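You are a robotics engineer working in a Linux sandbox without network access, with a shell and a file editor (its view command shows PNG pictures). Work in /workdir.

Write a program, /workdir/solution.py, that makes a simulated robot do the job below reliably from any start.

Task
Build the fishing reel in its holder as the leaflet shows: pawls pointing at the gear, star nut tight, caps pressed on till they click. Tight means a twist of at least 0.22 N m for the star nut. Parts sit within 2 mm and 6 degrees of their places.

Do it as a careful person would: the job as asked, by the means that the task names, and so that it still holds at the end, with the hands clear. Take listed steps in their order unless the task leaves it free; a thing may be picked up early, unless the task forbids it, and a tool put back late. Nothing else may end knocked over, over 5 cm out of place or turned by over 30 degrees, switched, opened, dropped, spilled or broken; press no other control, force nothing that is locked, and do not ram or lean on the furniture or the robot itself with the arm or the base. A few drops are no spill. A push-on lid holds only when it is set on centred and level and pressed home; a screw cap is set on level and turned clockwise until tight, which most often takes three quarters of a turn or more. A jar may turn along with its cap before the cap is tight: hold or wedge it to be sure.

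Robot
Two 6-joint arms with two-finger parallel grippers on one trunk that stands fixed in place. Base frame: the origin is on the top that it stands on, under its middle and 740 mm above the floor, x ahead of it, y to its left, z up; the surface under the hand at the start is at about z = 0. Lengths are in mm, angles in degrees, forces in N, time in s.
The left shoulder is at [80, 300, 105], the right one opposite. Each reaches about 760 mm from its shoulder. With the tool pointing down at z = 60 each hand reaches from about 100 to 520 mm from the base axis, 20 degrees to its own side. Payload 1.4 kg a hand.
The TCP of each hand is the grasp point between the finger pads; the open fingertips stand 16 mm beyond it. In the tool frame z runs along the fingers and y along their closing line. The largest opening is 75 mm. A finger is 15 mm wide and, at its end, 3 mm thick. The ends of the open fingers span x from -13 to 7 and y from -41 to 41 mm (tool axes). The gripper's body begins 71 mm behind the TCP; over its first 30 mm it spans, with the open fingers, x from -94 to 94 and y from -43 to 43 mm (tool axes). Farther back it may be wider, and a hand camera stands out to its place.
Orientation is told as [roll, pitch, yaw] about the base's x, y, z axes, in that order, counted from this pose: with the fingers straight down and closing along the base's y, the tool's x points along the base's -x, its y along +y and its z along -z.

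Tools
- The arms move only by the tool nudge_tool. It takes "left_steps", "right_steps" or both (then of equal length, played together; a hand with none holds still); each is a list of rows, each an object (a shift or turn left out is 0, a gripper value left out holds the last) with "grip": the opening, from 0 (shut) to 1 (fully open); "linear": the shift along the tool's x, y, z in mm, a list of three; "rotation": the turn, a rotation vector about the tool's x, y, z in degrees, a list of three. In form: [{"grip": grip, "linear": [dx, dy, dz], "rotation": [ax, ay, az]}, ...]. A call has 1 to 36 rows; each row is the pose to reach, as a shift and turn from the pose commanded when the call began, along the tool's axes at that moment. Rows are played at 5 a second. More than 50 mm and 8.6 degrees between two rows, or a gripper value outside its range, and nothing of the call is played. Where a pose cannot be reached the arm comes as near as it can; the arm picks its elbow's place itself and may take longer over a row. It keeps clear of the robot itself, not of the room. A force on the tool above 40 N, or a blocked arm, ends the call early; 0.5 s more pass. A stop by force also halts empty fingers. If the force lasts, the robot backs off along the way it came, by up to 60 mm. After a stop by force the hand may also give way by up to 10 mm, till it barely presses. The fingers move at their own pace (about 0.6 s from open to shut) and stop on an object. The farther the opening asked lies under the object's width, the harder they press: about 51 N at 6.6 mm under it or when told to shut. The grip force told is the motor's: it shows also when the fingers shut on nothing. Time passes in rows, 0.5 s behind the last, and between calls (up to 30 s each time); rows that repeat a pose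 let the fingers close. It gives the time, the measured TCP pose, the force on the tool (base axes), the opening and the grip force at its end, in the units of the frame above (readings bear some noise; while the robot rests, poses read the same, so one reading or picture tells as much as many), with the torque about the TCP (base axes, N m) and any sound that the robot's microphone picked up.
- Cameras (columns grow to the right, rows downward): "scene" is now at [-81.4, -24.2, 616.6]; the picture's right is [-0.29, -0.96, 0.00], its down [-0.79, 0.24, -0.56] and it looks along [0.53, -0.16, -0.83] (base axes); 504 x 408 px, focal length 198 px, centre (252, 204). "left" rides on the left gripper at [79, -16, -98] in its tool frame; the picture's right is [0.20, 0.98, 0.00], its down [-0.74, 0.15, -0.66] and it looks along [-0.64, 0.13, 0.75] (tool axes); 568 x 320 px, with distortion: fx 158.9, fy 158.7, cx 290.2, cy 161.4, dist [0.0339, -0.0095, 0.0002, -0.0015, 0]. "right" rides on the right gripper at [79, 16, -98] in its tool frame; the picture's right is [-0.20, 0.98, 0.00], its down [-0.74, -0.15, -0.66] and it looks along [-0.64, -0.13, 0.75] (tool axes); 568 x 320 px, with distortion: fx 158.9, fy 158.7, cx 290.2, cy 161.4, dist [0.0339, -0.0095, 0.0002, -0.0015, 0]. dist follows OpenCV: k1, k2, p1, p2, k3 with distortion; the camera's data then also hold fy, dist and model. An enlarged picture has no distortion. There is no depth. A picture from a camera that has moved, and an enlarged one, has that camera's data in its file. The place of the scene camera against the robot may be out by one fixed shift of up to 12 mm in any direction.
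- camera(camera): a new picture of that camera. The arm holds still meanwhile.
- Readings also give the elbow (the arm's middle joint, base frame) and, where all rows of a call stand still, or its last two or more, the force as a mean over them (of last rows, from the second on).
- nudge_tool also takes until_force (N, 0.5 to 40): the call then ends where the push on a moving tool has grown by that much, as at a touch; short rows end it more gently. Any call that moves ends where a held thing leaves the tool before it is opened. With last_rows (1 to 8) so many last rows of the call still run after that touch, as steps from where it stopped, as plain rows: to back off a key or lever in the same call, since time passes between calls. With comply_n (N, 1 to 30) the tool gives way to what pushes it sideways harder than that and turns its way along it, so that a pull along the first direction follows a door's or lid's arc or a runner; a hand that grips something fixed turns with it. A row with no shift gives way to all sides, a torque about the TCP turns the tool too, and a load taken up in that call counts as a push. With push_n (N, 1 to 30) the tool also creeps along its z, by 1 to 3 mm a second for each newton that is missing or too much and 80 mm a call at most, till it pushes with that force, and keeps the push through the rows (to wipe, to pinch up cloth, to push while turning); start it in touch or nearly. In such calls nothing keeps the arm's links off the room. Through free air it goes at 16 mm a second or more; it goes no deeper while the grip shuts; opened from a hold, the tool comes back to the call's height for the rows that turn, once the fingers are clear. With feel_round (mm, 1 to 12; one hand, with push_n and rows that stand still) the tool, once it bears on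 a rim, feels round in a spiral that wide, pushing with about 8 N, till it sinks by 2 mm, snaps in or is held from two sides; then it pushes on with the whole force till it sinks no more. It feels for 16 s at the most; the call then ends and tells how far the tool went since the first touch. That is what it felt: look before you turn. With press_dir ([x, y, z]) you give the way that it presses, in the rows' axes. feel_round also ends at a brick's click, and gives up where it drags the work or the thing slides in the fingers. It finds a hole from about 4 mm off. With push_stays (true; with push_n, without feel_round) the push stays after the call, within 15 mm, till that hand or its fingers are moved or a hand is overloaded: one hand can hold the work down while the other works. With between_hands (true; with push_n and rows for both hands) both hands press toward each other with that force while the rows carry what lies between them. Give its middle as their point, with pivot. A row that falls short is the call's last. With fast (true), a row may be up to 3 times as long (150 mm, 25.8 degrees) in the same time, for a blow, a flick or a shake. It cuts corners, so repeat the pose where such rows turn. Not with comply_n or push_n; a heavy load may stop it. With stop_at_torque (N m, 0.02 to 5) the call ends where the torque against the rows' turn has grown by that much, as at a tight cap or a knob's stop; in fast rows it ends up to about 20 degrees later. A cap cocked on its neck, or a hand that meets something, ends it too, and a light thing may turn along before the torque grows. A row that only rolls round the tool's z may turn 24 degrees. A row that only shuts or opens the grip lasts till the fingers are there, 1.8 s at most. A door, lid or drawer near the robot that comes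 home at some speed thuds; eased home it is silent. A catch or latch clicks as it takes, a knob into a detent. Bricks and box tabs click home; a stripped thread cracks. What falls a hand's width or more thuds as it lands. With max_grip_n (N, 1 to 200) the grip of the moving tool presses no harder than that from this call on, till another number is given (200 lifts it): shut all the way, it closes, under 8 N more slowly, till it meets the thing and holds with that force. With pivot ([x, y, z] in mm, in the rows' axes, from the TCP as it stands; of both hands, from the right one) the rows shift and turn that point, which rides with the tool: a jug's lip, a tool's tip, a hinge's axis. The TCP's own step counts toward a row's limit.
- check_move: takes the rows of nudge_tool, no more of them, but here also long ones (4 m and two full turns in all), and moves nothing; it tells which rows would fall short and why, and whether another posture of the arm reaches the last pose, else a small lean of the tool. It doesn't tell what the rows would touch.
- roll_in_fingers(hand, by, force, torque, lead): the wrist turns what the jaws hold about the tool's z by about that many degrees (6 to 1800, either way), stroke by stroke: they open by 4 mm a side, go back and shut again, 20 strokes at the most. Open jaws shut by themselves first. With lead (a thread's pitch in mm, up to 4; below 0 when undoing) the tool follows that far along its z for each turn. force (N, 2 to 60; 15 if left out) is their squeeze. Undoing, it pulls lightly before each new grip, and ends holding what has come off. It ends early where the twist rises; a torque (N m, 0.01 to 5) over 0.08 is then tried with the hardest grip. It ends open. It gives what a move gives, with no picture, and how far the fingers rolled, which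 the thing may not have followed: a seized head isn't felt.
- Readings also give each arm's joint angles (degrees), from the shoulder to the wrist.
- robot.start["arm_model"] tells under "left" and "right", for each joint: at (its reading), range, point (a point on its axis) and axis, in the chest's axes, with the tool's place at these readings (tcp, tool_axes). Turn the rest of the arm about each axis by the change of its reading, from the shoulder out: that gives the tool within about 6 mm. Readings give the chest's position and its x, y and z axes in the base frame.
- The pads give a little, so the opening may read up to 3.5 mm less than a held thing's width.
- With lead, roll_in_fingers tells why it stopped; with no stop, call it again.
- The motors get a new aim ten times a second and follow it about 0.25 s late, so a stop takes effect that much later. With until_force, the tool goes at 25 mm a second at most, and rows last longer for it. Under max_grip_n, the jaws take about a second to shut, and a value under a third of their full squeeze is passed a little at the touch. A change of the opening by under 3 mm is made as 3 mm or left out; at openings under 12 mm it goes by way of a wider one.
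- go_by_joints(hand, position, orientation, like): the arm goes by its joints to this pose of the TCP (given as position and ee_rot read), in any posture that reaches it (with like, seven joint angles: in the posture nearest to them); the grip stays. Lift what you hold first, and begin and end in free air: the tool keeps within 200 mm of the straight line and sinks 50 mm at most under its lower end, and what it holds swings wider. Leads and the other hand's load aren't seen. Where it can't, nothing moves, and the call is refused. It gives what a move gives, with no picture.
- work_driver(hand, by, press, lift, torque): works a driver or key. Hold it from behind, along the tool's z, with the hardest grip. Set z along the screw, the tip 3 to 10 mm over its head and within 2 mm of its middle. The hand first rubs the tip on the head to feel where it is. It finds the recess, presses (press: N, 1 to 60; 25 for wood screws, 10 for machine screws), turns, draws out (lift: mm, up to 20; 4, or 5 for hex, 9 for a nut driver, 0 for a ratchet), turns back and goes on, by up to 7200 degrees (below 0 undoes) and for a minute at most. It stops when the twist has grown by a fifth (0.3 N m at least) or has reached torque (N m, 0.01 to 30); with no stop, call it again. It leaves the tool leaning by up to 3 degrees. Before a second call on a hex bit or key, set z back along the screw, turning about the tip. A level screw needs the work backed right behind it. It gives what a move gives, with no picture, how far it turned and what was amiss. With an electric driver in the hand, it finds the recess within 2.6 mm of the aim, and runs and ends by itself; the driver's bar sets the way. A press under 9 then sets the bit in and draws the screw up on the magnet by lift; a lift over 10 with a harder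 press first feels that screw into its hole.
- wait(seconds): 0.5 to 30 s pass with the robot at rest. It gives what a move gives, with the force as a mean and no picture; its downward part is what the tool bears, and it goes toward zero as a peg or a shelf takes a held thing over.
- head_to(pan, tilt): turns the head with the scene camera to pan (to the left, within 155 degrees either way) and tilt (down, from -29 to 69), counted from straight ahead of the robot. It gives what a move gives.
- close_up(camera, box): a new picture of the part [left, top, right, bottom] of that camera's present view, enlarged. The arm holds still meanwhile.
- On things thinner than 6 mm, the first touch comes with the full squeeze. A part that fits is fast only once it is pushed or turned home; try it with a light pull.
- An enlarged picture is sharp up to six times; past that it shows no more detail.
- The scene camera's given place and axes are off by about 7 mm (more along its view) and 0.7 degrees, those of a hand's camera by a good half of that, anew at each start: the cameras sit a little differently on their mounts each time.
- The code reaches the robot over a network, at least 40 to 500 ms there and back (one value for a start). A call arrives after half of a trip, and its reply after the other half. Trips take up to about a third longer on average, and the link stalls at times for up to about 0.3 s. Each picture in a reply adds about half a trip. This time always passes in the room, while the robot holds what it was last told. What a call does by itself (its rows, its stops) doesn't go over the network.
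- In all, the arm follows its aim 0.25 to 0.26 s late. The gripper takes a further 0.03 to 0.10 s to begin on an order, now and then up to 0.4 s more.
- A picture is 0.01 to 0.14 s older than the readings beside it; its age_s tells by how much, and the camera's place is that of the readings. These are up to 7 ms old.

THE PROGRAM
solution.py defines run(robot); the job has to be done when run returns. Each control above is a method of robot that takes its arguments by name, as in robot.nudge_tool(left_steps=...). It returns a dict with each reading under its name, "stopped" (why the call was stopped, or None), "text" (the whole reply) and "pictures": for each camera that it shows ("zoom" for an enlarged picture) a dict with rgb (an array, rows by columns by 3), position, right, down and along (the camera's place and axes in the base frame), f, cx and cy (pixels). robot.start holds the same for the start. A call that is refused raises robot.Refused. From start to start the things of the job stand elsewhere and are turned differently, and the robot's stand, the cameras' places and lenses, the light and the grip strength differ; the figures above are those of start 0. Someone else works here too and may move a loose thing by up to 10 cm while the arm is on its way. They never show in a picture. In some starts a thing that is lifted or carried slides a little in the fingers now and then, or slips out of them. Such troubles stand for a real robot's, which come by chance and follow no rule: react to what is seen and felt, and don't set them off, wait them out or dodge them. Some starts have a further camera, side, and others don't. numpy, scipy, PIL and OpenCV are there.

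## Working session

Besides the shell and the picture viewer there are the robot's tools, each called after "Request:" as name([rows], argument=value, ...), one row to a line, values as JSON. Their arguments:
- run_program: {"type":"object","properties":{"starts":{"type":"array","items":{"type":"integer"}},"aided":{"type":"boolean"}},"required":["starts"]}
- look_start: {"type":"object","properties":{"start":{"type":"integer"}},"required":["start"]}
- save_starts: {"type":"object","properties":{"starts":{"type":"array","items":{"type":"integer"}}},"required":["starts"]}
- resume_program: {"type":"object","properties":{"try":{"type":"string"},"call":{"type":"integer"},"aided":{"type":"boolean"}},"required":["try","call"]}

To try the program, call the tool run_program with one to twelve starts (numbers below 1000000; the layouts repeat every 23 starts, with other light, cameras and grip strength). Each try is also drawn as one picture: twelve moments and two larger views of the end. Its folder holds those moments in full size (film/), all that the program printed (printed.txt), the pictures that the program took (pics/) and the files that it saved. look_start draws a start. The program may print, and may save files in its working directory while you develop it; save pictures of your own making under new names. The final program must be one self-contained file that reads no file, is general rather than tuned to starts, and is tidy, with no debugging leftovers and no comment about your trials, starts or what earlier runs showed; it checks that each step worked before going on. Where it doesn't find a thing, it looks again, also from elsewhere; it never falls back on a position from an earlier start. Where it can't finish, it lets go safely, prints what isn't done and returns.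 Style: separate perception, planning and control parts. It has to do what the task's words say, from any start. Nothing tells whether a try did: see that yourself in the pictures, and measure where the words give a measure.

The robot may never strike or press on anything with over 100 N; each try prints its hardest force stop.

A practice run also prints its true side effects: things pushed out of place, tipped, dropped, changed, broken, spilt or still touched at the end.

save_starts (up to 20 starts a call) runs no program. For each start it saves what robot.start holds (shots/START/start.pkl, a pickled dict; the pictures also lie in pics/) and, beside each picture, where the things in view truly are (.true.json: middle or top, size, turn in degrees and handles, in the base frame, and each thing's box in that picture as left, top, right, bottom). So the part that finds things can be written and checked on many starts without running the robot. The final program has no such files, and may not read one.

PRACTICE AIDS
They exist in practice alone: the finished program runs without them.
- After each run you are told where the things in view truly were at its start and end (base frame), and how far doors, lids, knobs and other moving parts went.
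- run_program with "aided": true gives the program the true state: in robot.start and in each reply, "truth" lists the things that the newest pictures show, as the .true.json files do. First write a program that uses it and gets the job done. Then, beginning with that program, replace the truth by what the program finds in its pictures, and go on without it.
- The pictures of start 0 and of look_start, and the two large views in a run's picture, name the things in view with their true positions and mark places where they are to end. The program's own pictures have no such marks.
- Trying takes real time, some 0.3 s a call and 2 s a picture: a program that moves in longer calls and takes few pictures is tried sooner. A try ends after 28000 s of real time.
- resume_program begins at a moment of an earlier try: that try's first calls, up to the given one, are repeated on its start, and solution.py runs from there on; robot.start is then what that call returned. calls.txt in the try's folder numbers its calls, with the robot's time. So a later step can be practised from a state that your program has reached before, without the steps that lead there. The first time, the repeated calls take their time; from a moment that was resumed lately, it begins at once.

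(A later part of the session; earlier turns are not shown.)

```bash
cd /workdir && for s in 99 101 94; do echo "== $s"; grep -n -E "TRUTH (leaflet|reel grease|sea line|washer rest)|TEXT|STOPPED|PRINT|==== FIT" runs/041_start$s/trace.txt | cut -c1-250; done
```

```text
== 99
43: 113.2 ==== FIT 0 back plate call 93 cpu 46
97: 182.6   TEXT stopped in row 13 (left hand): the held thing left the tool; the commanded pose is now the measured one
98: 182.6   STOPPED stopped in row 13 (left hand): the held thing left the tool; the commanded pose is now the measured one
99: 182.6 PRINT Once more: the back plate slipped out of the fingers
158: 243.3 ==== FIT 1 pawl call 188 cpu 58
240: 306.5 ==== FIT 2 pawl call 243 cpu 63
391: 493.5 ==== FIT 3 gear call 370 cpu 75
509: 617.2 ==== FIT 4 bearing call 456 cpu 84
635: 744.5 ==== FIT 1 pawl call 545 cpu 92
640: 744.5 ==== FIT 2 pawl call 548 cpu 92
645: 744.5 ==== FIT 5 spool call 551 cpu 93
716: 817.9 ==== FIT 6 bearing call 614 cpu 98
731: 842.9 PRINT Once more: the bearing isn't where it was
739: 856.5 PRINT Once more: the bearing isn't where it was
850: 973.7 ==== FIT 7 cork washer call 723 cpu 120
905:1024.9 ==== FIT 8 pressure plate call 764 cpu 125
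970:1090.5 ==== FIT 9 sleeve call 816 cpu 130
983:1112.5   TEXT left hand out of reach, approached as far as the arm can: row 3 (row 3: the arm would meet the robot's body; short by 3.0 mm and 0.0 degrees)
1024:1145.0 ==== FIT 10 star nut call 862 cpu 134
1453:1629.6 ==== FIT 11 spindle cap call 1157 cpu 178
1462:1675.2   TEXT right hand out of reach, approached as far as the arm can: row 35 (row 35: the arm would meet the robot's body; short by 8.0 mm and 1.0 degrees)
1463:1676.3 PRINT Once more: the arm was stopped on its way
1473:1722.7   TEXT right hand out of reach, approached as far as the arm can: row 35 (row 35: the arm would meet the robot's body; short by 7.0 mm and 1.0 degrees)
1474:1723.8 PRINT Once more: the arm was stopped on its way
1563:1882.3   TEXT heard: snap
1571:1886.6 ==== FIT 12 handle call 1399 cpu 192
1645:1964.0 ==== FIT 13 handle call 1454 cpu 202
1716:2022.6 ==== FIT 14 handle cap call 1499 cpu 209
1786:2078.7   TEXT heard: snap
1797:2082.9 ==== FIT 15 handle cap call 1548 cpu 215
1875:2138.7   TEXT heard: snap
1895:2143.0 ==== FIT 16 line guard call 1598 cpu 219
1901:2153.6 PRINT Once more: the line guard isn't where it was
1911:2176.7       TRUTH leaflet (-171.0, -833.0, 133.0) -135.00
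1916:2176.7       TRUTH reel grease box (325.0, -396.0, 30.0) -137.00
1921:2176.7       TRUTH washer rest (193.0, -16.0, 8.0) -148.00
1928:2258.4       TRUTH leaflet (596.0, -64.0, 133.0) -131.00
1941:2290.9       TRUTH sea line box (919.0, 212.0, 55.0) -127.00
2007:2565.6       TRUTH leaflet (-175.0, -864.0, 133.0) -141.00
2095:3056.8       TRUTH leaflet (-175.0, -866.0, 133.0) -141.00
2161:3365.3 PRINT Once more: the tipped line guard 180 isn't where it was
2243:3748.6       TRUTH leaflet (-179.0, -863.0, 133.0) -140.00
2335:4228.6       TRUTH leaflet (-147.0, -867.0, 133.0) -162.00
2531:4624.6 PRINT The reel is built.
== 101
46:  86.0 ==== FIT 0 back plate call 77 cpu 44
96: 135.2 ==== FIT 1 pawl call 123 cpu 48
155: 191.0 ==== FIT 2 pawl call 169 cpu 51
302: 740.5 PRINT Once more: the pawl isn't where it was
406: 824.0 ==== FIT 3 gear call 598 cpu 131
470: 900.3 PRINT Once more: the gear can't be reached this way
595:1011.4 ==== FIT 4 bearing call 750 cpu 146
710:1111.8 ==== FIT 1 pawl call 830 cpu 152
715:1111.8 ==== FIT 2 pawl call 833 cpu 152
720:1111.8 ==== FIT 5 spool call 836 cpu 153
737:1137.6   TEXT stopped in row 4 (left hand): the held thing left the tool; the commanded pose is now the measured one
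738:1137.6   STOPPED stopped in row 4 (left hand): the held thing left the tool; the commanded pose is now the measured one
739:1137.6 PRINT Once more: the spool slipped out of the fingers
821:1234.7 ==== FIT 6 bearing call 944 cpu 161
964:1371.1 ==== FIT 7 cork washer call 1058 cpu 172
1029:1421.3 ==== FIT 8 pressure plate call 1105 cpu 178
1089:1471.7 ==== FIT 9 sleeve call 1152 cpu 183
1154:1524.8 ==== FIT 10 star nut call 1199 cpu 188
1658:1956.0 ==== FIT 11 spindle cap call 1490 cpu 229
1710:2020.9   TEXT heard: snap
1718:2024.4 ==== FIT 12 handle call 1542 cpu 236
1787:2087.4 ==== FIT 13 handle call 1599 cpu 245
1808:2125.3 PRINT Once more: the arm was stopped on its way
1890:2201.5 ==== FIT 14 handle cap call 1691 cpu 257
1950:2247.5   TEXT heard: snap
1958:2251.2 ==== FIT 15 handle cap call 1736 cpu 262
2020:2297.2   TEXT heard: snap
2029:2300.5 ==== FIT 16 line guard call 1786 cpu 268
2129:2392.1 PRINT The reel is built.
== 94
36:  53.0       TRUTH leaflet (-241.0, -833.0, 133.0) -135.00
47:  87.7 ==== FIT 0 back plate call 78 cpu 43
88: 129.0 ==== FIT 1 pawl call 117 cpu 46
154: 186.4 ==== FIT 2 pawl call 165 cpu 50
388: 775.6 ==== FIT 3 gear call 557 cpu 121
456: 826.5 ==== FIT 4 bearing call 602 cpu 125
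560: 925.3 ==== FIT 1 pawl call 681 cpu 131
565: 925.3 ==== FIT 2 pawl call 684 cpu 132
570: 925.3 ==== FIT 5 spool call 687 cpu 132
682:1081.9 ==== FIT 6 bearing call 803 cpu 146
817:1212.7 ==== FIT 7 cork washer call 913 cpu 157
825:1256.7       TRUTH reel grease box (252.0, -401.0, 30.0) -136.00
856:1377.3   TEXT heard: thud
988:1658.7 ==== FIT 8 pressure plate call 1214 cpu 217
1057:1719.4 ==== FIT 9 sleeve call 1266 cpu 226
1123:1774.3 ==== FIT 10 star nut call 1319 cpu 233
1440:2170.8 ==== FIT 11 spindle cap call 1570 cpu 276
1496:2229.1   TEXT heard: snap
1504:2232.9 ==== FIT 12 handle call 1628 cpu 282
1570:2290.0 ==== FIT 13 handle call 1684 cpu 291
1637:2362.1 ==== FIT 14 handle cap call 1753 cpu 301
1715:2426.8   TEXT heard: snap
1728:2431.0 ==== FIT 15 handle cap call 1806 cpu 307
1798:2477.6   TEXT heard: snap
1809:2481.2 ==== FIT 16 line guard call 1852 cpu 312
1889:2557.3 PRINT The reel is built.
```

```bash
cd /workdir && cat src/55_planning.py
```

```text
# ======================================================================================================
# Planning: how each part is held, where it goes, and how the arm gets there
# ======================================================================================================

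PARKED, ASIDE = (100, 300, 215, 26), (0, 200, 205, 26)
OFF_FEET, OFF_MAST, OFF_SHOULDER, OFF_OTHER_ARM = 8.0, 10.0, 14.0, 26.0
CRAMPED_REACH, SHORTEST_STROKE_REACH, EASY_REACH = 200.0, 450.0, 640.0
UPRIGHT_LEANS = (10, 17, 3, 24, -8)
LEANS = UPRIGHT_LEANS + (31, 38, 44)
LONG_LEANS = LEANS + (47, 50, 54, 58, 62, 66, 70, -16, -24, -32)
RIGHTING_LEANS = (-34, -28, -22, 35, 41, 47)
DRAWN = (PAWL, GEAR, BEARING, PRESSURE_PLATE, SLEEVE, NUT, SPINDLE_CAP, HANDLE, HANDLE_CAP)
SLANT_LOOKS = (35, 75), (55, 110), (85, 145), (130, 150), (190, 170), (260, 200)
STEEP_LOOKS = (-35, 55), (-45, 85), (-10, 60), (20, 75)
ALL_WAYS = tuple(range(0, 360, 15))


class Hold:
    """A way to hold a kind: the hand's directions in the part's frame, the part's width between the fingers,
    the height of the fingertips' lowest corner on it, and the height of what they can touch first, if anything."""

    def __init__(self, ways, width, height=0.0, floor=0.0, force=200.0):
        self.ways, self.width, self.height, self.floor, self.force = ways, width, height, floor, force

    def clearance(self, kind):
        """How far above its grip the hand is clear of the part."""
        return kind.shape.height - self.height + 10

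    def tool(self, way, lean):
        """The tool's pose in the part's frame."""
        axes = tool_axes(way, lean)
        tips = 0.06 * lean * heading(way) + (self.height + 6.4 * abs(math.sin(math.radians(lean)))) * UP
        return Pose(tips - FINGERTIP * axes[:, 2], axes)


HOLDS = {
    PLATE: [Hold(ALL_WAYS, 12, 45, None), Hold(ALL_WAYS, 12, 60, None)],
    PAWL: [Hold(tuple(half + k for half in (0, 180) for k in (-24, -12, 0, 12, 24)), 14.8, 3.0)],
    GEAR: [Hold(tuple(11.25 + 22.5 * k for k in range(16)), 36.3)],
    BEARING: [Hold(ALL_WAYS, 24, 0.8)],
    SPOOL: [Hold(ALL_WAYS, 35.8, 23.65, 23.65)],
    WASHER: [Hold(ALL_WAYS, 34, -2.0, None, 12.0), Hold(ALL_WAYS, 34, force=12.0)],
    PRESSURE_PLATE: [Hold(ALL_WAYS, 34)],
    SLEEVE: [Hold(ALL_WAYS, 20)],
    NUT: [Hold(tuple(range(30, 360, 60)), 44, 1.5)],
    SPINDLE_CAP: [Hold(ALL_WAYS, 19, 1.5)],
    HANDLE: [Hold(ALL_WAYS, 18, 9, None), Hold(ALL_WAYS, 18, 16, None)],
    HANDLE_CAP: [Hold(ALL_WAYS, 16, 1.5)],
    GUARD: [Hold((0, 180), 11.8, 28, None), Hold((90, 270), 45.6, 30, None)],
    LYING_GUARD: [Hold((0, 180), 45.6, 1.5)],
    UPENDED_GUARD: [Hold((0, 180), 50, 28, None)],
    LYING_PAWL: [Hold((0, 180), 16.5)],
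    **{kind: [Hold((0, 180), kind.shape.height, kind.shape.height / 2 - 6)] for kind in LYING_ROUNDS},
    **{kind: [Hold(ALL_WAYS, 2 * kind.shape.radius, 3.0)] for kind in UPENDED_CAPS},
}
SPANNER_HOLD = Hold(tuple(range(0, 360, 60)), 38, -1.5)
PRESSING_GAPS = {PLATE: 0, PAWL: 10, GEAR: 17, BEARING: 16, SPOOL: 28, WASHER: 20, PRESSURE_PLATE: 20, SLEEVE: 15.5,
                 SPINDLE_CAP: 0, HANDLE: 11.5, HANDLE_CAP: 0, GUARD: 0}


class Seat:
    """A part's place on another thing. The part goes straight down onto it from the entry height,
    and may be let go up to the drop above it. A firm seat is a push fit."""

    def __init__(self, kind, base, x, y, z, entry, yaw=0.0, drop=0.0, firm=False):
        self.kind, self.base, self.pose = kind, base, Pose.upright(x, y, z, yaw)
        self.rise, self.drop, self.firm = entry - z, drop, firm


SEATS = [
    Seat(PLATE, HOLDER, 0, 0, HOLDER_TOP, 30),
    Seat(PAWL, PLATE, PAWL_PIN, 0, 5.8, PAWL_PIN_TOP, 180, drop=2),
    Seat(PAWL, PLATE, -PAWL_PIN, 0, 5.8, PAWL_PIN_TOP, drop=2),
    Seat(GEAR, PLATE, 0, 0, 7.0, SPINDLE_TOP, drop=24),
    Seat(BEARING, PLATE, 0, 0, 16.0, SPINDLE_TOP, drop=12, firm=True),
    Seat(SPOOL, PLATE, 0, 0, 18.0, SPINDLE_TOP, 20),
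    Seat(BEARING, PLATE, 0, 0, 46.0, SPINDLE_TOP, drop=12, firm=True),
    Seat(WASHER, PLATE, 0, 0, 54.0, SPINDLE_TOP, drop=7),
    Seat(PRESSURE_PLATE, PLATE, 0, 0, 57.0, SPINDLE_TOP, drop=3),
    Seat(SLEEVE, PLATE, 0, 0, 65.0, SPINDLE_TOP, drop=3),
    Seat(NUT, PLATE, 0, 0, 77.0, SPINDLE_TOP),
    Seat(SPINDLE_CAP, PLATE, 0, 0, 90.3, SPINDLE_TOP, firm=True),
    Seat(HANDLE, SPOOL, HANDLE_PIN, 0, 23.65, HANDLE_PIN_TOP, drop=3),
    Seat(HANDLE, SPOOL, -HANDLE_PIN, 0, 23.65, HANDLE_PIN_TOP, drop=3),
    Seat(HANDLE_CAP, SPOOL, HANDLE_PIN, 0, 49.0, HANDLE_PIN_TOP, firm=True),
    Seat(HANDLE_CAP, SPOOL, -HANDLE_PIN, 0, 49.0, HANDLE_PIN_TOP, firm=True),
    Seat(GUARD, PLATE, 0, GUARD_PINS, 4.6, GUARD_PIN_TOP),
]
STEPS = SEATS[:5] + SEATS[1:3] + SEATS[5:]  # the pawls are checked once more before the spool hides them
CLICKING = (SPINDLE_CAP, HANDLE_CAP)


class Grasp:
    """A hold with one direction and lean: the part's pose in the tool's frame, and the room on each side of it."""

    def __init__(self, hold, way, lean, spare=6.0):
        self.hold, self.way, self.lean, self.spare = hold, way, lean, spare
        self.part = hold.tool(way, lean).inverse()

    @property
    def opening(self):
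        return self.hold.width + 2 * self.spare


class Room:
    """The free room for one arm, among the things of the scene, the robot's mast and the rods of its other arm."""

    def __init__(self, scene, arm, other_arm, but=()):
        self.arm, self.posture = arm, arm.posture
        shapes = [thing.placed for thing in scene.things if thing.state != HELD and thing not in but]
        self.points = np.concatenate([pose(shape.cloud) for shape, pose in shapes] + [scene.clutter] + FEET.solids[0].cloud(6.0))
        self.tree = cKDTree(self.points)
        self.rods = [(MAST.solids[0], OFF_MAST)] + [(other_arm[0], OFF_SHOULDER)]
        self.rods += [(rod, OFF_OTHER_ARM) for rod in other_arm[1:]]

    def around_hand(self, tool, gap, above=-FAR, load=None):
        """The distance from the hand, and from its load, to the nearest point above some height."""
        points = self.points[self.tree.query_ball_point(tool((-10, 0, -45)), 150)]
        points = points[points[:, 2] > above]
        back = np.concatenate([camera_shape(self.posture.linkage.sign).corners, hand_shape(round(gap)).corners])
        least = tool(back[back[:, 2] < -45])[:, 2].min()
        if len(points):
            local = tool.inverse()(points)
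            shapes = [(hand_shape(round(gap)), local), (camera_shape(self.posture.linkage.sign), local)]
            shapes += [(load[0], load[1].inverse()(local))] if load else []
            least = min([least] + [shape.distances(inner).min() for shape, inner in shapes])
        return float(least)

    def around_arm(self, joints):
        rods = self.posture.linkage.links(joints + self.posture.errors[:6])
        least = min(min(rod.a[2], rod.b[2]) - rod.radius for rod in rods)
        for rod in rods:
            near = self.tree.query_ball_point((rod.a + rod.b) / 2, norm(rod.b - rod.a) / 2 + rod.radius + 20)
            least = min([least] + ([rod.distances(self.points[near]).min()] if near else []))
        return float(least)

    def off_robot(self, joints, gap=30.0, load=None):
        """How much farther the arm is from the rest of the robot, and from refused poses, than it has to be."""
        linkage = self.posture.linkage
        links, tool = linkage.links(joints), linkage.tool(joints)
        hand = tool(hand_points(linkage.sign, 10 * round(gap / 10)))
        gaps = [OVER_FEET.distances(hand).min() - OFF_FEET]
        if load:
            hand = np.concatenate([hand, (tool @ load[1])(load[0].corners[::3])])
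        points = np.concatenate([hand] + [link.a + shares(7) * (link.b - link.a) for link in links])
        radii = np.repeat([0.0] + [link.radius for link in links], [len(hand)] + [7] * len(links))
        gaps += [(rod.distances(points) - radii).min() - margin for rod, margin in self.rods]
        gaps += [rod.distances(hand).min() - OFF_SHOULDER for rod in (Capsule(flat(linkage.base), linkage.base, 45), links[0])]
        gaps += [norm(tool.p - pose.p) + 2 * tool.turn_to(pose) - 30 for pose in self.posture.shunned]
        return float(min(gaps))

    def admits(self, tool, gap):
        """Whether the robot allows a pose; it is asked only about those near to its body."""
        joints = self.posture.nearest_joints(tool)[0]
        return self.off_robot(joints, gap) > 60 or self.arm.may_reach(joints)

    def around(self, joints, gap, load=None):
        tool = self.posture.tool_at(joints)
        lowest = min(lowest_point(hand_shape(round(gap)), tool)[2], lowest_point(load[0], tool @ load[1])[2] if load else FAR)
        return min(self.around_hand(tool, gap, load=load), self.around_arm(joints), 10 + self.off_robot(joints, gap, load), lowest)

    def effort(self, tool, least_room=3.0):
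        """How awkward a pose is for the arm; infinite where it can't be taken."""
        joints, room = self.posture.nearest_joints(tool)
        apart = self.off_robot(joints) if room >= least_room else -FAR
        if apart < -12:
            return math.inf
        crowded = max(0.0, 30 - apart) / 8 + max(0.0, -apart) / 3
        return max(0.0, 10 - room) / 4 + abs(joints[4]) / 40 + (joints[5] / 100) ** 2 + crowded

    def tightness(self, tool, gap, wanted, least):
        """How cramped it is for a hand that comes straight down to a pose; infinite where it doesn't fit."""
        room = self.around_hand(tool, gap, lowest_point(hand_shape(round(gap)), tool)[2] + wanted / 2)
        if room < least or self.around_arm(self.posture.nearest_joints(tool)[0]) < 3:
            return math.inf
        return 3 * max(0.0, wanted - room) / wanted

    def route(self, goal, gap, load=None):
        """Joint angles to pass on the way to a goal, as low as is safe, or None if no way is free."""
        start, linkage = self.posture.read, self.posture.linkage
        ends = [(self.posture.tool_at(joints), self.around(joints, gap, load)) for joints in (start, goal)]

        def leaving(joints, height, way):
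            """Straight up, and then: no more, drawn in, tucked in, or swung to the front."""
            tool = self.posture.tool_at(joints)
            lifted = tool.raised(max(0.0, height - tool.p[2]))
            inward = max(0.0, linkage.reach_to(tool.p) - 220) * heading(linkage.direction_to(tool.p))
            up = self.posture.nearest_joints(lifted)[0]
            return [joints, up, (up, self.posture.nearest_joints(lifted.shifted(-inward))[0],
                                 linkage.station(joints[0] * linkage.sign, 175, max(height, 205), 26), up * [0.6, 1, 1, 1, 1, 1])[way]]

        def spare_room(path, bar):
            worst = FAR
            for a, b in zip(path, path[1:]):
                steps = 1 + int(norm(linkage.tool(a).p - linkage.tool(b).p) / 20 + np.abs(b - a).max() / 8)
                for joints in np.linspace(a, b, steps + 1)[1:]:
                    place = self.posture.tool_at(joints).p
                    needed = min([16.0] + [room - 2 + 0.3 * norm(place - tool.p) for tool, room in ends])
                    worst = min(worst, self.around(joints, gap, load) - needed)
                    if worst < bar:
                        return worst
            return worst

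        best, most = None, -9.0
        options = itertools.product((0, 70, 100, 135, 170, 210, 260), range(4), range(4))
        for height, out, back in sorted(options, key=lambda option: max(1, *option[1:])):
            path = leaving(start, height, out) + leaving(goal, height, back)[::-1]
            room, stations = spare_room(path, most), [b for a, b in zip(path, path[1:]) if np.abs(b - a).max() > 0.01]
            if room > most and self.arm.may_pass(stations):
                best, most = stations, room
            if most >= 0:
                break
        return best


def lowest_point(shape, pose):
    corners = pose(shape.corners)
    return corners[corners[:, 2].argmin()]


def grasps_of(room, thing, leans):
    """The grasps that an arm can take on a thing as it stands, each with its cost, the best first."""
    found = []
    for rank, hold in enumerate(HOLDS[thing.kind]):
        for way, lean in itertools.product(hold.ways, leans if thing.pose.p[2] + hold.height > -1 else ()):
            tool = thing.pose @ hold.tool(way, lean)
            cost = rank + abs(lean - 10) / 12 + room.effort(tool) + 0.3 * room.effort(tool.raised(hold.clearance(thing.kind)), 0.5)
            if cost < math.inf and thing.kind.shape.distances(hold.tool(way, lean)(fingertips(hold.width + 2))).min() > -0.5:
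                found.append((cost, Grasp(hold, way, lean)))
    return sorted(found, key=lambda item: item[0])


def fingertips(gap):
    return np.concatenate([piece for piece in hand_shape(round(gap)).pieces[:-2]])


def crowding(room, thing, grasp):
    """How cramped a grasp is. The fingers open less wide where that helps."""
    options = []
    for spare in (6.0, 3.5):
        cost = room.tightness(thing.pose @ grasp.part.inverse(), grasp.hold.width + 2 * spare, min(spare, 5.0), 1.5)
        options.append((cost + (6 - spare) / 2, spare))
        if cost == 0:
            break
    cost, grasp.spare = min(options)
    tools = ((thing.pose @ grasp.part.inverse()).raised(height) for height in (-3, grasp.hold.clearance(thing.kind)))
    return cost if cost < math.inf and all(room.admits(tool, grasp.opening) for tool in tools) else math.inf


def first_grasp(room, thing):
    """The best of all grasps on a thing that have room, or None."""
    return next((grasp for _, grasp in grasps_of(room, thing, LONG_LEANS) if crowding(room, thing, grasp) < math.inf), None)


def righting_grasp(room, thing):
    """The best of the grasps that leave the hand nearly a quarter turn to raise a tipped part by, or None."""
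    grasps = [(cost - abs(grasp.lean - 6.5) / 2, grasp) for cost, grasp in grasps_of(room, thing, RIGHTING_LEANS)
              if thing.kind.period < 360 or grasp.part.R[2, 0] < 0]
    grasps.sort(key=lambda item: item[0])
    return next((grasp for _, grasp in grasps if crowding(room, thing, grasp) < math.inf), None)


def raised_grasps(kind, grasp):
    """A held, tipped part as it is when the hand has pitched toward standing it up, the farthest first: kinds and grasps."""
    part = grasp.part
    if kind.period < 360:
        part = part @ Pose(R=rot_z(180 + bearing_of(part.R[2] * [1, kind.period == 0, 0])))
    for angle in range(90, 64, -4):
        raised, regrasp = kind.raised_by(angle), copy.copy(grasp)
        regrasp.part = part @ kind.inner @ raised.inner.inverse()
        yield raised, regrasp


class Setting:
    """How a held part is set down: its pose there, and how far above that the hand has to let go."""

    def __init__(self, turn, short, cost):
        self.turn, self.short, self.cost = turn, short, cost


def settings_of(room, kind, grasp, place, rise, drop, known=None, turns=None, slack=0.0):
    """The best way to set a held part straight down on a place from some height, or None. Slack lessens the margins."""
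    known = {} if known is None else known
    period = kind.period or 15
    options = []
    for turn in np.arange(0, 360, period) if turns is None else turns:
        key = (round(grasp.way + turn) % 360, grasp.lean, grasp.hold)
        if key not in known:
            tool = place @ Pose(R=rot_z(turn)) @ grasp.part.inverse()
            known[key] = (0.0, 0.5 * room.effort(tool, 3 - 2 * slack) + room.effort(tool.raised(rise + 8), 3 - 2 * slack))
            if known[key][1] < math.inf:
                shorts = np.linspace(0, drop, 1 + min(int(drop / 2), 5))
                costs = [short / 10 + max(room.tightness(tool.raised(short), grasp.hold.width + wider, 5.0, 1.5 - 1.5 * slack)
                                          for wider in (0, 7)) for short in shorts]
                known[key] = (shorts[np.argmin(costs)], known[key][1] + min(costs))
        options.append(Setting(turn, *known[key]))
    best = min(options, key=lambda setting: setting.cost)
    return best if best.cost < math.inf else None


def plan_move(room, thing, place, rise, drop, leans=LEANS, turns=None):
    """The best grasp that lets an arm take a thing and set it on a place: cost and grasp, or None."""
    best, known = None, {}
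    for cost, grasp in grasps_of(room, thing, leans):
        if best and cost + 0.5 > best[0]:
            break
        setting = settings_of(room, thing.kind, grasp, place, rise, drop, known, turns)
        if setting and (best is None or cost + setting.cost < best[0]):
            cost += setting.cost + crowding(room, thing, grasp)
            if cost < (best[0] if best else math.inf):
                best = (cost, grasp)
    return best


def plan_press(room, kind, place, rise):
    """The tool's pose with its fingertips on top of a part in its place, or None."""
    height, options = min(kind.shape.height, 36.0) if kind is SPOOL else kind.shape.height, []
    for way, lean in itertools.product(ALL_WAYS, LEANS):
        tool = place @ Hold((), 0, height).tool(way, lean).shifted(0.17 * np.sign(lean) * min(abs(lean), 24) * heading(way))
        options.append((abs(lean - 3) / 12 + room.effort(tool) + room.effort(tool.raised(rise)), tool))
    for cost, tool in sorted(options, key=lambda option: option[0]):
        if cost < math.inf and room.tightness(tool, PRESSING_GAPS[kind] + 3, 5.0, 1.5) < math.inf:
            return tool
    return None


class Stroke:
    """A pose of the shut hand on a thing, told from the thing's foot, and the shift that draws the thing along."""

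    def __init__(self, style, tool, shift):
        self.style, self.tool, self.shift = style, tool, shift

    def poses(self, thing):
        return [self.tool.shifted(thing.pose.p + share * self.shift) for share in (0, 0.5, 1)]


def plan_stroke(room, thing, farthest=45.0, failed=()):
    """How an arm can draw a far thing nearer, or one at its foot away from there; or None. The hand lies on its side,
    with the fingertips behind the thing or in its bore. Styles of stroke that have failed are put last."""
    shape, linkage, options = thing.kind.shape, room.posture.linkage, []
    tips = fingertips(0)[fingertips(0)[:, 2] > 0]
    styles = {(shape.radius + 3, 90): 0, (shape.radius + 3, 66): 1.5, (3, 66): 2, (0, 66): 3, (3, 90): 5, (-3, 90): 7}
    for turn, lean, sign, style in itertools.product((0, -12, 12, -24, 24, -36, 36), range(40, 75, 2), (1, -1), styles):
        direction = linkage.direction_to(thing.pose.p) + turn + 180 * (linkage.reach_to(thing.pose.p) < CRAMPED_REACH)
        axes = tool_axes(direction, lean, sign * style[1])
        corners = tips @ axes.T
        lowest = corners[corners[:, 2] < corners[:, 2].min() + 0.3].mean(0)
        tool = Pose(style[0] * heading(direction) + (shape.height - 1) * UP - lowest, axes)
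        cost = room.effort(tool.shifted(thing.pose.p)) + lean / 12 + styles[style] + 4 * failed.count(style)
        for share in (1, 0.5) if cost < math.inf else ():
            stroke = Stroke(style, tool, -share * farthest * heading(direction))
            ahead = thing.pose.p + stroke.shift + 8 * UP - np.outer((0, 25, 50), heading(direction - turn))
            options.append((cost + 2 / share + max(0.0, 30 + shape.radius - room.tree.query(ahead)[0].min()) / 8, stroke))
    for least, (_, stroke) in itertools.product((6.0, 1.5), sorted(options, key=lambda option: option[0])):
        load = (shape, stroke.poses(thing)[0].inverse() @ thing.pose)
        if all(room.around_hand(tool, 0, load=load) > least and room.around_arm(room.posture.nearest_joints(tool)[0]) > 3
               and room.effort(tool) < math.inf and room.admits(tool, 0) for tool in stroke.poses(thing)):
            return stroke
    return None


def free_swing(room, tool, about, gap):
    """How far the hand can turn clockwise about an upright axis."""
    for angle in range(0, 220, 10):
        turned = tool.turned(rot_z(-angle), about)
        if room.effort(turned) + room.effort(turned.raised(12), 1.0) == math.inf or room.tightness(turned.raised(8), gap, 5.0, 1.5) == math.inf:
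            return angle - 10
    return 210


def spanner_grasp(room, nut):
    """The grasp from which a hand can turn the nut farthest: that angle, and the grasp."""
    grasps = [Grasp(SPANNER_HOLD, way, 0) for way in SPANNER_HOLD.ways]
    swings = [(free_swing(room, nut.pose @ grasp.part.inverse(), nut.pose.p, 62), grasp) for grasp in grasps]
    return max(swings, key=lambda swing: swing[0])


def viewpoint(room, point, distance, hidden=lambda eye: 0.0, offsets=SLANT_LOOKS, gap=50.0):
    """Joint angles from which the hand's camera looks down on a point from about some distance, or None.

    A function tells which share of what is to be seen is hidden from a camera's place.
    """
    linkage = room.posture.linkage
    options = []
    for turn, lean, (back, height) in itertools.product((0, -25, 25, -50, 50, -80, 80, -110, 110), (5, 20, 35, 50), offsets):
        direction = linkage.direction_to(point) + turn
        tool = Pose(point - back * heading(direction) + height * UP, tool_axes(direction, lean))
        cost = room.effort(tool) + lean / 25 + abs(math.hypot(back, height) - distance) / 30
        options.append((cost + (8 * hidden(tool(lens_of(linkage.sign))) if cost < math.inf else 0), tool))
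    for cost, tool in sorted(options, key=lambda option: option[0]):
        joints = room.posture.nearest_joints(tool)[0]
        if cost == math.inf:
            break
        if min(room.around_hand(tool, gap), room.around_arm(joints), 12 + room.off_robot(joints, gap)) > 22 and room.admits(tool, gap):
            return joints
    return None


def steep_viewpoint(room, point):
    return viewpoint(room, point, 60.0, lambda eye: angle_between(eye - point, UP) / 60, STEEP_LOOKS)


def with_twins(kind, turns):
    """Some turns of a kind, with all those after which it looks the same."""
    return [turn + twin for turn in turns for twin in np.arange(0, 360, kind.period or 15)]


def free_spots(scene, thing, linkage, goal, reach=320.0, away_from=None):
    """Places on the bare table with room around them, at about some reach of an arm; the handiest first."""
    taken = ~ndimage.binary_closing(scene.bare, iterations=2) | scene.unknown
    for shape, pose in [(FEET, Pose())] + [other.placed for other in scene.things if other.state != HELD]:
        taken |= (shape.distances(pose.inverse()(CELLS.reshape(-1, 3))) < 6).reshape(taken.shape)
    room = CELL * ndimage.distance_transform_edt(~taken) - thing.kind.shape.radius

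    def distances(point):
        return np.linalg.norm(CELLS - flat(point), axis=2)

    fitter = np.array([linkage.base[0], math.copysign(linkage.base[1], goal[1]), 0])
    cost = np.maximum(np.abs(distances(linkage.base) - reach) - 70, 0) + np.maximum(distances(fitter) - 450, 0)
    cost += 3 * np.maximum(55 - room, 0) + 0.1 * distances(goal) + 3 * np.maximum(170 - CELLS[..., 0], 0)
    if away_from is not None:
        cost += 4 * np.maximum(300 - distances(away_from), 0)
    cost[room < 8] = math.inf
    spots = []
    while len(spots) < 10 and cost.min() < 600:
        spots.append(CELLS.reshape(-1, 3)[cost.argmin()])
        cost[distances(spots[-1]) < 45] = math.inf
    return spots
```

```bash
cd /workdir && f(){ sed -n "$2p" runs/041_start$1/trace.txt | sed -E 's/\[ +/[/g; s/ +/ /g; s/\. / /g; s/\.\]/]/g; s/\.0,/,/g; s/\.0\)/)/g' | cut -c1-${3:-220}; }; f 94 1,47 400; f 94 817,900 260
```

```text
 0.0 TRUTH0 {'name': 'reel back plate', 'centre': [381, 310, 49.0], 'size': [120, 162, 98.0], 'yaw': -69, 'tilt': 0, 'foot_top_z': [0, 98.0]}
 0.0 TRUTH0 {'name': 'check pawl', 'centre': [275, 447, 5.0], 'size': [22, 15, 9.0], 'yaw': -113, 'tilt': 0, 'foot_top_z': [0, 9.0]}
 0.0 TRUTH0 {'name': 'ratchet gear', 'centre': [582, 357, 5.0], 'size': [37, 37, 9.0], 'yaw': -23, 'tilt': 0, 'foot_top_z': [0, 9.0]}
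 0.0 TRUTH0 {'name': 'ball bearing', 'centre': [533, 398, 4.0], 'size': [24, 24, 8.0], 'yaw': -103, 'tilt': 0, 'foot_top_z': [0, 8.0]}
 0.0 TRUTH0 {'name': 'line spool', 'centre': [-79, -99, 29.0], 'size': [108, 108, 57.0], 'yaw': -126, 'tilt': 0, 'foot_top_z': [0, 57.0]}
 0.0 TRUTH0 {'name': 'cork washer', 'centre': [304, -34, 17.0], 'size': [34, 34, 3.0], 'yaw': -142, 'tilt': 0, 'foot_top_z': [15, 18.0]}
 0.0 TRUTH0 {'name': 'pressure plate', 'centre': [381, 80, 4.0], 'size': [34, 34, 8.0], 'yaw': -33, 'tilt': 0, 'foot_top_z': [0, 8.0]}
 0.0 TRUTH0 {'name': 'spacer sleeve', 'centre': [399, 2, 6.0], 'size': [20, 20, 12.0], 'yaw': -176, 'tilt': 0, 'foot_top_z': [0, 12.0]}
 0.0 TRUTH0 {'name': 'reel handle', 'centre': [167, 204, 13.0], 'size': [18, 18, 25.0], 'yaw': 74, 'tilt': 0, 'foot_top_z': [0, 25.0]}
 0.0 TRUTH0 {'name': 'line guard', 'centre': [198, 462, 21.0], 'size': [50, 14, 41.0], 'yaw': 73, 'tilt': 0, 'foot_top_z': [0, 41.0]}
 0.0 TRUTH0 {'name': 'star nut', 'centre': [143, 127, 6.0], 'size': [44, 38, 11.0], 'yaw': -119, 'tilt': 0, 'foot_top_z': [0, 11.0]}
 0.0 TRUTH0 {'name': 'spindle cap', 'centre': [164, -157, 7.0], 'size': [19, 19, 13.0], 'yaw': 95, 'tilt': 0, 'foot_top_z': [0, 13.0]}
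 0.0 TRUTH0 {'name': 'handle cap', 'centre': [581, 244, 7.0], 'size': [16, 16, 13.0], 'yaw': -55, 'tilt': 0, 'foot_top_z': [0, 13.0]}
 0.0 calib True [77.5 -17.1 -99.3]
 0.0 calib True [81.1 16 -97.5]
 0.0 TRUTH0 {'name': 'reel grease box', 'centre': [255, -396, 30.0], 'size': [140, 70, 60.0], 'yaw': -137, 'tilt': 0, 'foot_top_z': [0, 60.0]}
 0.0 survey #1 12.08 13
 0.0 survey #2 8.48 14
 0.0 scene ['leaflet 0.89 [503 -106]', 'holder 0.66 [288 166]', 'spool 0.81 [-78 -99]', 'washer re 0.70 [304 -34]', 'cork wash 0.70 [304 -34]', 'handle 0.73 [167 204]', 'handle 0.64 [146 4]', 'spindle c 0.75 [165 -158]', 'handle ca 0.78 [581 243]', 'handle ca 0.80 [549 142]', 'sleeve 0.66 [398 2]', 'back plat 0.62 [377 308]', 'star nut 0.59 [142 126]', 'pressure 0.64 [379 79]']
 0.0 follow #3 holder ok 0.64 225 tool [0.1 0.2 2.1] [1.3 -1.9 0.1] thing [-0.9 -1 ] -0.30
 0.0 follow #4 back plate ok 0.70 973 tool [0.2 -0 -0.4] [0.1 0.8 0.2] thing [0.3 0.3] 0.10
 0.0 follow #5 handle cap ok 0.84 24 tool [-0.4 0 0.1] [-0 -0 -0.2] thing [2.2 -0.7] -0.00
 0.0 follow #6 handle cap ok 0.76 20 tool [-0.5 0 0.1] [-0 -0 -0] thing [2.7 0.2] -0.00
 0.0 follow #7 sleeve ok 0.72 161 tool [-0 0.1 0 ] [-0 0 -0] thing [0.3 -0.8] -0.00
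 0.0 follow #8 pressure plate ok 0.73 232 tool [-0.1 0.1 0.1] [-0 0 -0.1] thing [1 -0.3] -0.00
 0.0 round #9 ['holder 0.66 [287.8 165.9]', 'back plate 0.62 [378.2 309.2]', 'handle cap 0.80 [551.7 141.8]', 'handle cap 0.78 [583.8 243.4]', 'sleeve 0.66 [398.6 1.3]', 'pressure plate 0.64 [380.5 79.6]', 'gear 0.45 [583.8 357.8]'] err [0 -0.1 -0 -1.1 1.3 0.1 -5.4 -3.5 2.3]
 0.0 travel left [[395, 296, 180], [259, 300, 209]]
 36.2 travel left [[-2, 595, 219]]
 41.7 follow #10 sleeve ok 0.69 148 tool [-1.4 -0 0.8] [1.4 2.8 3.1] thing [1.5 0.1] 0.10
 41.7 round #11 ['sleeve 0.66 [400.1 1.4]'] err [0.1 0 0.1 2.8 1.3 -3 10.4 -2.3 -1.1]
 41.7 travel right [[395, -298, 180], [258, -300, 200]]
 41.7 TRUTH cork washer (302, -30, 17) -147.00
 41.7 TRUTH spacer sleeve (396, 7, 6) -175.00
 47.3 travel right [[22, -586, 210]]
 53.0 TRUTH0 {'name': 'leaflet', 'centre': [-241, -833, 133.0], 'size': [420, 193, 265.0], 'yaw': -135, 'tilt': 0, 'foot_top_z': [0, 265.0]}
 53.0 TRUTH leaflet (-241, -833, 133) -135.00
 53.0 survey #12 8.93 17
 53.0 survey #13 8.13 21
 53.0 scene ['leaflet 0.89 [503 -106]', 'holder 0.66 [287 165]', 'washer re 0.70 [304 -34]', 'cork wash 0.70 [304 -34]', 'handle 0.64 [146 4]', 'spindle c 0.75 [165 -158]', 'handle ca 0.80 [551 141]', 'sleeve 0.66 [400 1]', 'star nut 0.59 [142 126]', 'pressure 0.64 [380 79]', 'spool 0.82 [-78 -99]', 'handle 0.73 [167 204]', 'handle ca 0.79 [581 243]', 'line guar 0.30 [781 -508]', 'line guar 0.39 [
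 81.6 travel left [[240, 193, 125]]
 87.7 follow #14 holder ok 0.66 663 tool [0.6 1.7 0.1] [0.6 0.1 0 ] thing [-1 -1.3] -0.10
 87.7 follow #15 back plate ok 0.57 567 tool [-0.5 0.2 0 ] [0 0 0.1] thing [1.1 -1 ] -0.30
 87.7 follow #16 handle ok 0.72 160 tool [0 0.1 -0 ] [0.1 0 -0 ] thing [-0.1 -0.2] 0.00
 87.7 follow #17 pressure plate ok 0.64 72 tool [-0.4 0.6 0 ] [0 0 0.1] thing [0.5 -0.9] -0.00
 87.7 follow #18 star nut ok 0.75 207 tool [0.1 0 0.1] [-0 0.1 0 ] thing [-0.9 0.1] -0.30
 87.7 round #19 ['holder 0.66 [286.8 164.6]', 'back plate 0.62 [379.2 307.7]', 'handle 0.73 [167.5 203.9]', 'pressure plate 0.64 [381 78.7]', 'star nut 0.59 [141.8 127.1]'] err [-0 -0.1 -0 -0.6 1.8 -0.1 -4.1 -3.1 2.2]
 87.7 ==== FIT 0 back plate call 78 cpu 43
1212.7 ==== FIT 7 cork washer call 913 cpu 157
1212.7 travel left [[288, 166, 170], [-2, 600, 219]]
1221.4 travel right [[5, -592, 205]]
1222.8 survey #281 6.92 22
1222.8 survey #282 6.85 22
1222.8 scene ['leaflet 0.89 [503 -106]', 'holder 0.66 [286 166]', 'washer re 0.70 [304 -34]', 'spool 0.82 [287 167]', 'line guar 0.35 [748 -467]', 'back plat 0.62 [287 167]', 'pawl 0.63 [262 142]', 'gear 0.54 [287 167]', 'pressure 0.67 [381 79]', 'bearing 0.65
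1222.8 travel left [[259, 302, 210]]
1251.8 travel right [[259, -299, 196]]
1256.7 TRUTH reel grease box (252, -401, 30) -136.00
1256.7 survey #283 7.24 22
1256.7 survey #284 6.13 22
1256.7 scene ['leaflet 0.89 [503 -106]', 'holder 0.66 [286 166]', 'washer re 0.70 [304 -34]', 'spool 0.82 [287 167]', 'line guar 0.35 [748 -467]', 'back plat 0.62 [287 167]', 'pawl 0.63 [262 142]', 'gear 0.54 [287 167]', 'pressure 0.67 [381 79]', 'bearing 0.65
1256.7 travel left [[-2, 600, 219]]
1286.1 travel right [[348, -815, 145]]
1290.9 round #285 [] err [0.2 0.4 0.1 0.1 0.4 -4.9 -0.7 2.3 -6.9]
1290.9 travel right [[675, -273, 145]]
1296.9 round #286 [] err [0.2 0.4 0.1 0.1 0.4 -4.9 -0.7 2.3 -6.9]
1296.9 travel right [[477, -400, 145]]
1300.5 round #287 [] err [0.2 0.4 0.1 0.1 0.4 -4.9 -0.7 2.3 -6.9]
1300.5 travel right [[190, -660, 145]]
1305.7 round #288 [] err [0.2 0.4 0.1 0.1 0.4 -4.9 -0.7 2.3 -6.9]
1305.7 travel right [[5, -592, 205]]
1310.4 travel left [[393, 676, 145]]
1314.2 round #289 [] err [-0.5 0.4 -0.1 -1.2 2.2 -1.6 -6.8 -0.5 4.3]
1314.2 travel left [[586, 43, 200]]
1320.7 round #290 [] err [-0.5 0.4 -0.1 -1.2 2.2 -1.6 -6.8 -0.5 4.3]
1320.7 travel left [[-2, 600, 219]]
1328.7 travel right [[611, -536, 145]]
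1334.2 round #291 [] err [0.2 0.4 0.1 0.1 0.4 -4.9 -0.7 2.3 -6.9]
1334.2 travel right [[610, -535, 170], [134, -427, 169], [133, -425, 109]]
1341.2 round #292 [] err [0.2 0.4 0.1 0.1 0.4 -4.9 -0.7 2.3 -6.9]
1341.2 travel right [[133, -426, 169], [663, -414, 170]]
1348.6 round #293 [] err [0.2 0.4 0.1 0.1 0.4 -4.9 -0.7 2.3 -6.9]
1348.6 travel right [[276, -340, 168], [-64, -173, 196], [-227, -29, 145]]
1348.6 TRUTH cork washer (294, 14, 17) 174.00
1348.6 TRUTH reel handle (151, 14, 13) -52.00
1348.6 TRUTH spindle cap (134, 6, 7) 66.00
1362.6 round #294 [] err [0.2 0.4 0.1 0.1 0.4 -4.9 -0.7 2.3 -6.9]
1362.6 travel right [[-64, -174, 196], [192, -475, 199], [393, -742, 199]]
1377.3 TEXT heard: thud
1377.3 round #295 [] err [0.2 0.4 0.1 0.1 0.4 -4.9 -0.7 2.3 -6.9]
1377.3 travel right [[260, -296, 149]]
1382.2 round #296 [] err [0.2 0.4 0.1 0.1 0.4 -4.9 -0.7 2.3 -6.9]
1382.2 travel right [[240, -849, 169]]
1387.9 round #297 [] err [0.2 0.4 0.1 0.1 0.4 -4.9 -0.7 2.3 -6.9]
1387.9 travel right [[5, -592, 205]]
1391.9 travel left [[153, 400, 109]]
1395.0 follow #298 line guard ok 0.53 188 tool [0.8 -4.6 -1.2] [-0.8 -0.1 -0.1] thing [-1.5 2.4] 0.30
1395.0 round #299 ['line guard 0.50 [194 464.4]'] err [-0.5 0.4 -0.1 -0.6 1.6 -1.5 -5.6 -1.8 2.9]
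1395.0 travel left [[1, 596, 217]]
1399.4 travel right [[374, -665, 144]]
1403.1 round #300 [] err [0.2 0.4 0.1 0.1 0.4 -4.9 -0.7 2.3 -6.9]
1403.1 travel right [[212, -534, 144]]
1407.0 round #301 [] err [0.2 0.4 0.1 0.1 0.4 -4.9 -0.7 2.3 -6.9]
1407.0 travel right [[527, -284, 145]]
1411.8 round #302 [] err [0.2 0.4 0.1 0.1 0.4 -4.9 -0.7 2.3 -6.9]
1411.8 travel right [[5, -592, 205]]
1418.2 travel left [[672, 167, 150]]
1425.7 round #303 ['line guard 0.39 [693.9 24.7]'] err [-0.5 0.4 -0.1 -0.6 1.6 -1.5 -5.6 -1.8 2.9]
1425.7 travel left [[1, 596, 217]]
1434.1 travel right [[650, -265, 200]]
1440.5 round #304 [] err [0.2 0.4 0.1 0.1 0.4 -4.9 -0.7 2.3 -6.9]
1440.5 travel right [[5, -592, 205]]
1447.6 travel left [[278, 575, 145]]
1450.7 round #305 [] err [-0.5 0.4 -0.1 -0.6 1.6 -1.5 -5.6 -1.8 2.9]
1450.7 travel left [[1, 596, 217]]
1455.0 travel right [[154, -796, 144]]
1457.8 round #306 [] err [0.2 0.4 0.1 0.1 0.4 -4.9 -0.7 2.3 -6.9]
1457.8 travel right [[154, -793, 170], [101, -516, 169], [-94, -216, 170], [-94, -216, 149]]
1474.1 round #307 [] err [0.2 0.4 0.1 0.1 0.4 -4.9 -0.7 2.3 -6.9]
1474.1 travel right [[19, -516, 205], [5, -592, 205]]
1488.0 travel left [[588, 634, 144]]
1493.3 round #308 [] err [-0.5 0.4 -0.1 -0.6 1.6 -1.5 -5.6 -1.8 2.9]
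1493.3 travel left [[1, 596, 217]]
1499.3 travel right [[324, -836, 200]]
1503.4 round #309 [] err [0.2 0.4 0.1 0.1 0.4 -4.9 -0.7 2.3 -6.9]
1503.4 travel right [[5, -592, 205]]
1507.9 travel left [[94, -203, 199]]
1518.3 round #310 [] err [-0.5 0.4 -0.1 -0.6 1.6 -1.5 -5.6 -1.8 2.9]
1518.3 travel left [[1, 596, 217]]
1530.2 travel right [[175, -601, 149]]
1533.1 round #311 [] err [0.2 0.4 0.1 0.1 0.4 -4.9 -0.7 2.3 -6.9]
1533.1 travel right [[5, -592, 205]]
1536.9 travel left [[174, -238, 144]]
```

```bash
cd /workdir && cat src/42_scene.py
```

```text
# ======================================================================================================
# Perception: what is known of the table
# ======================================================================================================

LOOSE, HELD, FITTED, STANDING = "loose", "held", "fitted", "standing"
CELL = 10.0
CELLS = np.dstack(np.meshgrid(np.arange(-400, 1150, CELL), np.arange(-1150, 1150, CELL), [0.0]))
CLUTTER_HEIGHT = 115.0
SURE = 0.4


class Thing:
    """A thing with its pose, how far off that may be, whether it may have been turned, and how well each kind suits it."""

    def __init__(self, kind, pose, merits=None, unsure=5.0):
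        self.kind, self.pose, self.merits, self.unsure = kind, pose, merits or {kind.upright: 1.0}, unsure
        self.turned = True
        self.state = STANDING if kind in (LEAFLET, HOLDER, REST) else LOOSE

    @property
    def merit(self):
        return self.merits[self.kind.upright]

    @property
    def placed(self):
        return self.kind.shape, self.pose

    @property
    def middle(self):
        return self.pose.p + self.pose.axis * min(self.kind.shape.height / 2, 20.0)

    def doubt(self):
        self.merits[self.kind.upright] = min(self.merit, SURE - 0.05)


class Scene:
    """The things on the table, the cells where bare table was seen, and those that show something unknown.

    Parts of a kind that was lost from sight may have fallen over.
    """

    def __init__(self):
        self.things, self.lost = [], set()
        self.bare = np.zeros(CELLS.shape[:2], bool)
        self.foreign = np.zeros(CELLS.shape[:2], bool)
        self.searched = np.zeros(CELLS.shape[:2], bool)
        self.on_table = np.zeros(CELLS.shape[:2], bool)
        self.clutter = np.zeros((0, 3))

    @property
    def small_kinds(self):
        return SMALL_KINDS + tuple(kind for kind in FALLEN_KINDS if kind.upright in self.lost)

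    @property
    def resting_washers(self):
        return [washer for washer in self.loose(WASHER) if washer.pose.p[2] > REST_TOP / 2]

    def all_of(self, kind, state=None):
        found = [thing for thing in self.things if thing.kind.upright is kind.upright and state in (None, thing.state)]
        return sorted(found, key=lambda thing: -thing.merit)

    def one(self, kind, state=None):
        return next(iter(self.all_of(kind, state)), None)

    def loose(self, kind):
        return [thing for thing in self.all_of(kind) if thing.state in (LOOSE, STANDING)]

    def might_be(self, kind):
        """The small loose things that may have been taken for something else than a kind, the likeliest first."""
        found = [thing for thing in self.things if thing.state == LOOSE and thing.kind not in LARGE_KINDS
                 and thing.merits.get(kind, 0.0) > (0.5 * thing.merit if thing.merit > 0.5 else 0.0)]
        return sorted(found, key=lambda thing: thing.merit - thing.merits[kind])

    def near(self, point, reach, but=()):
        return [thing for thing in self.things if thing.state != HELD and thing not in but
                and norm(flat(thing.pose.p - point)) < reach + thing.kind.shape.radius]

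    def neighbours(self, thing):
        """The shapes, with their poses, that may hide a part of a thing."""
        return [other.placed for other in self.near(thing.pose.p, 100, [thing]) if other.kind is not LEAFLET]

    def take_in(self, sighting, unsure, trusted):
        """Notes a sighting. A trusted one replaces what was thought to be there; else the better one stays."""
        kind, place = sighting.kind, sighting.pose.p
        thing = Thing(kind, Pose(flat(place) + sighting.height * UP, rot_z(sighting.pose.yaw)), sighting.merits, unsure)
        rivals = [other for other in self.things if other.state in (LOOSE, STANDING) and (
            other.kind is kind and kind in (LEAFLET, *LARGE_KINDS) or other.kind not in (LEAFLET, HOLDER)
            and norm(flat(other.pose.p - place)) < 0.7 * (other.kind.shape.radius + kind.shape.radius) + unsure
            and (other.kind in LARGE_KINDS) == (kind in LARGE_KINDS))]
        if trusted:
            thing.merits[kind.upright] = max([thing.merit] + [other.merit for other in rivals if other.kind is kind])
        found = [thing]
        if kind is REST_WITH_WASHER:
            found = [Thing(part, thing.pose.raised(z), {part: thing.merit}, unsure) for part, z in ((REST, 0), (WASHER, REST_TOP))]
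        if trusted or all(other.merit < thing.merit for other in rivals):
            self.things = [other for other in self.things if other not in rivals] + found
        return found[-1]

    def drop_absent(self, finder, but=()):
        """Forgets loose things whose place a view shows as bare table."""
        for thing in [thing for thing in self.things if thing.state == LOOSE and thing not in but]:
            ring = thing.pose.raised(min(thing.kind.shape.height, 16.0))(0.7 * thing.kind.shape.radius * round_directions(12))
            points = np.concatenate([ring, thing.pose(thing.kind.shape.corners[::7])])
            if np.mean(finder.from_above(points) == TABLE) > 0.95:
                self.things.remove(thing)

    def survey(self, view):
        """Takes in a view of the scene camera."""
        finder = Finder(set_on_feet(view))
        finder.explain(FEET, Pose(), 4)
        self.drop_absent(finder)
        for kind in (LEAFLET, *LARGE_KINDS):
            known = self.one(kind)
            if not known or known.state == LOOSE or known.state == STANDING and known.merit < 0.6:
                sighting = finder.leaflet() if kind is LEAFLET else finder.large(kind, (300, 0), 750)
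                if sighting and sighting.merit > 0.25:
                    self.take_in(sighting, 4.0, False)
            if self.one(kind):
                finder.explain(*self.one(kind).placed, 6)
        for thing in self.things:
            if thing.state == FITTED or thing.kind is REST and not self.resting_washers:
                finder.explain(*thing.placed, 6)
        for sighting in finder.small(self.small_kinds, within_reach):
            self.take_in(sighting, 4.0, False)
        colours = finder.from_above(CELLS)
        self.bare |= colours == TABLE
        self.searched |= ndimage.binary_erosion(colours == TABLE, np.ones((3, 3)))
        self.foreign |= (colours != UNSEEN) & (finder.view.sample(finder.explained, finder.view.project(CELLS)) == 0)
        self.map_clutter()

    def least_searched(self):
        """The place with the most table around it where a part may have been missed, or None."""
        open_cells = self.on_table & ~self.searched & within_reach(CELLS)
        for shape, pose in [(FEET, Pose())] + [thing.placed for thing in self.things if thing.state != HELD]:
            open_cells &= (shape.distances(pose.inverse()(CELLS.reshape(-1, 3))) > 25).reshape(open_cells.shape)
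        weights = np.where(self.unknown, 0.05, 1.0) * open_cells
        density = cv2.GaussianBlur(weights, (0, 0), 60 / CELL) * open_cells
        return CELLS.reshape(-1, 3)[density.argmax()] if density.max() > 0.002 else None

    def map_clutter(self):
        """Unknown things count as boxes that stand on the cells where no table was seen, also where they may hide its rim."""
        labels, _ = ndimage.label(ndimage.binary_opening(self.bare, iterations=2))
        table = np.zeros(self.bare.shape, np.uint8)
        main = labels == 1 + np.argmax(np.bincount(labels.ravel(), minlength=2)[1:])
        if main.any():
            cv2.fillConvexPoly(table, cv2.convexHull(np.argwhere(main)[:, ::-1].astype(np.int32)), 1)
        self.on_table = ndimage.binary_erosion(table, iterations=2)
        beyond = ndimage.binary_dilation(table, iterations=25) & (CELLS[..., 0] > 160)
        unknown = self.foreign & ~self.bare & (self.on_table | beyond) & within_reach(CELLS)
        for shape, pose in [(FEET, Pose())] + [thing.placed for thing in self.things if thing.state != HELD]:
            unknown &= (shape.distances(pose.inverse()(CELLS.reshape(-1, 3))) > 25).reshape(unknown.shape)
        self.unknown = unknown = ndimage.binary_opening(unknown, np.ones((4, 4)))
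        self.things = [thing for thing in self.things if thing.merit > 0.5 or thing.state != LOOSE or thing.kind in LARGE_KINDS
                       or ndimage.binary_erosion(~unknown & self.on_table, iterations=1)[cell_of(thing.pose.p)]]
        rim = CELLS[ndimage.binary_dilation(unknown, iterations=2) & ~ndimage.binary_dilation(unknown)]
        self.clutter = np.concatenate([CELLS[ndimage.binary_dilation(unknown)] + CLUTTER_HEIGHT * UP]
                                      + [rim + z * UP for z in np.linspace(5, CLUTTER_HEIGHT, 8)])


def cell_of(points):
    index = np.round((np.asarray(points)[..., :2] - CELLS[0, 0, :2]) / CELL).astype(int)
    index = np.clip(index, 0, np.array(CELLS.shape[1::-1]) - 1)
    return index[..., 1], index[..., 0]


def within_reach(point):
    x, y = point[..., 0], point[..., 1]
    return (np.hypot(x - 60, np.abs(y) - 300) < 880) & (x > 0.6 * np.abs(y) - 400)
```

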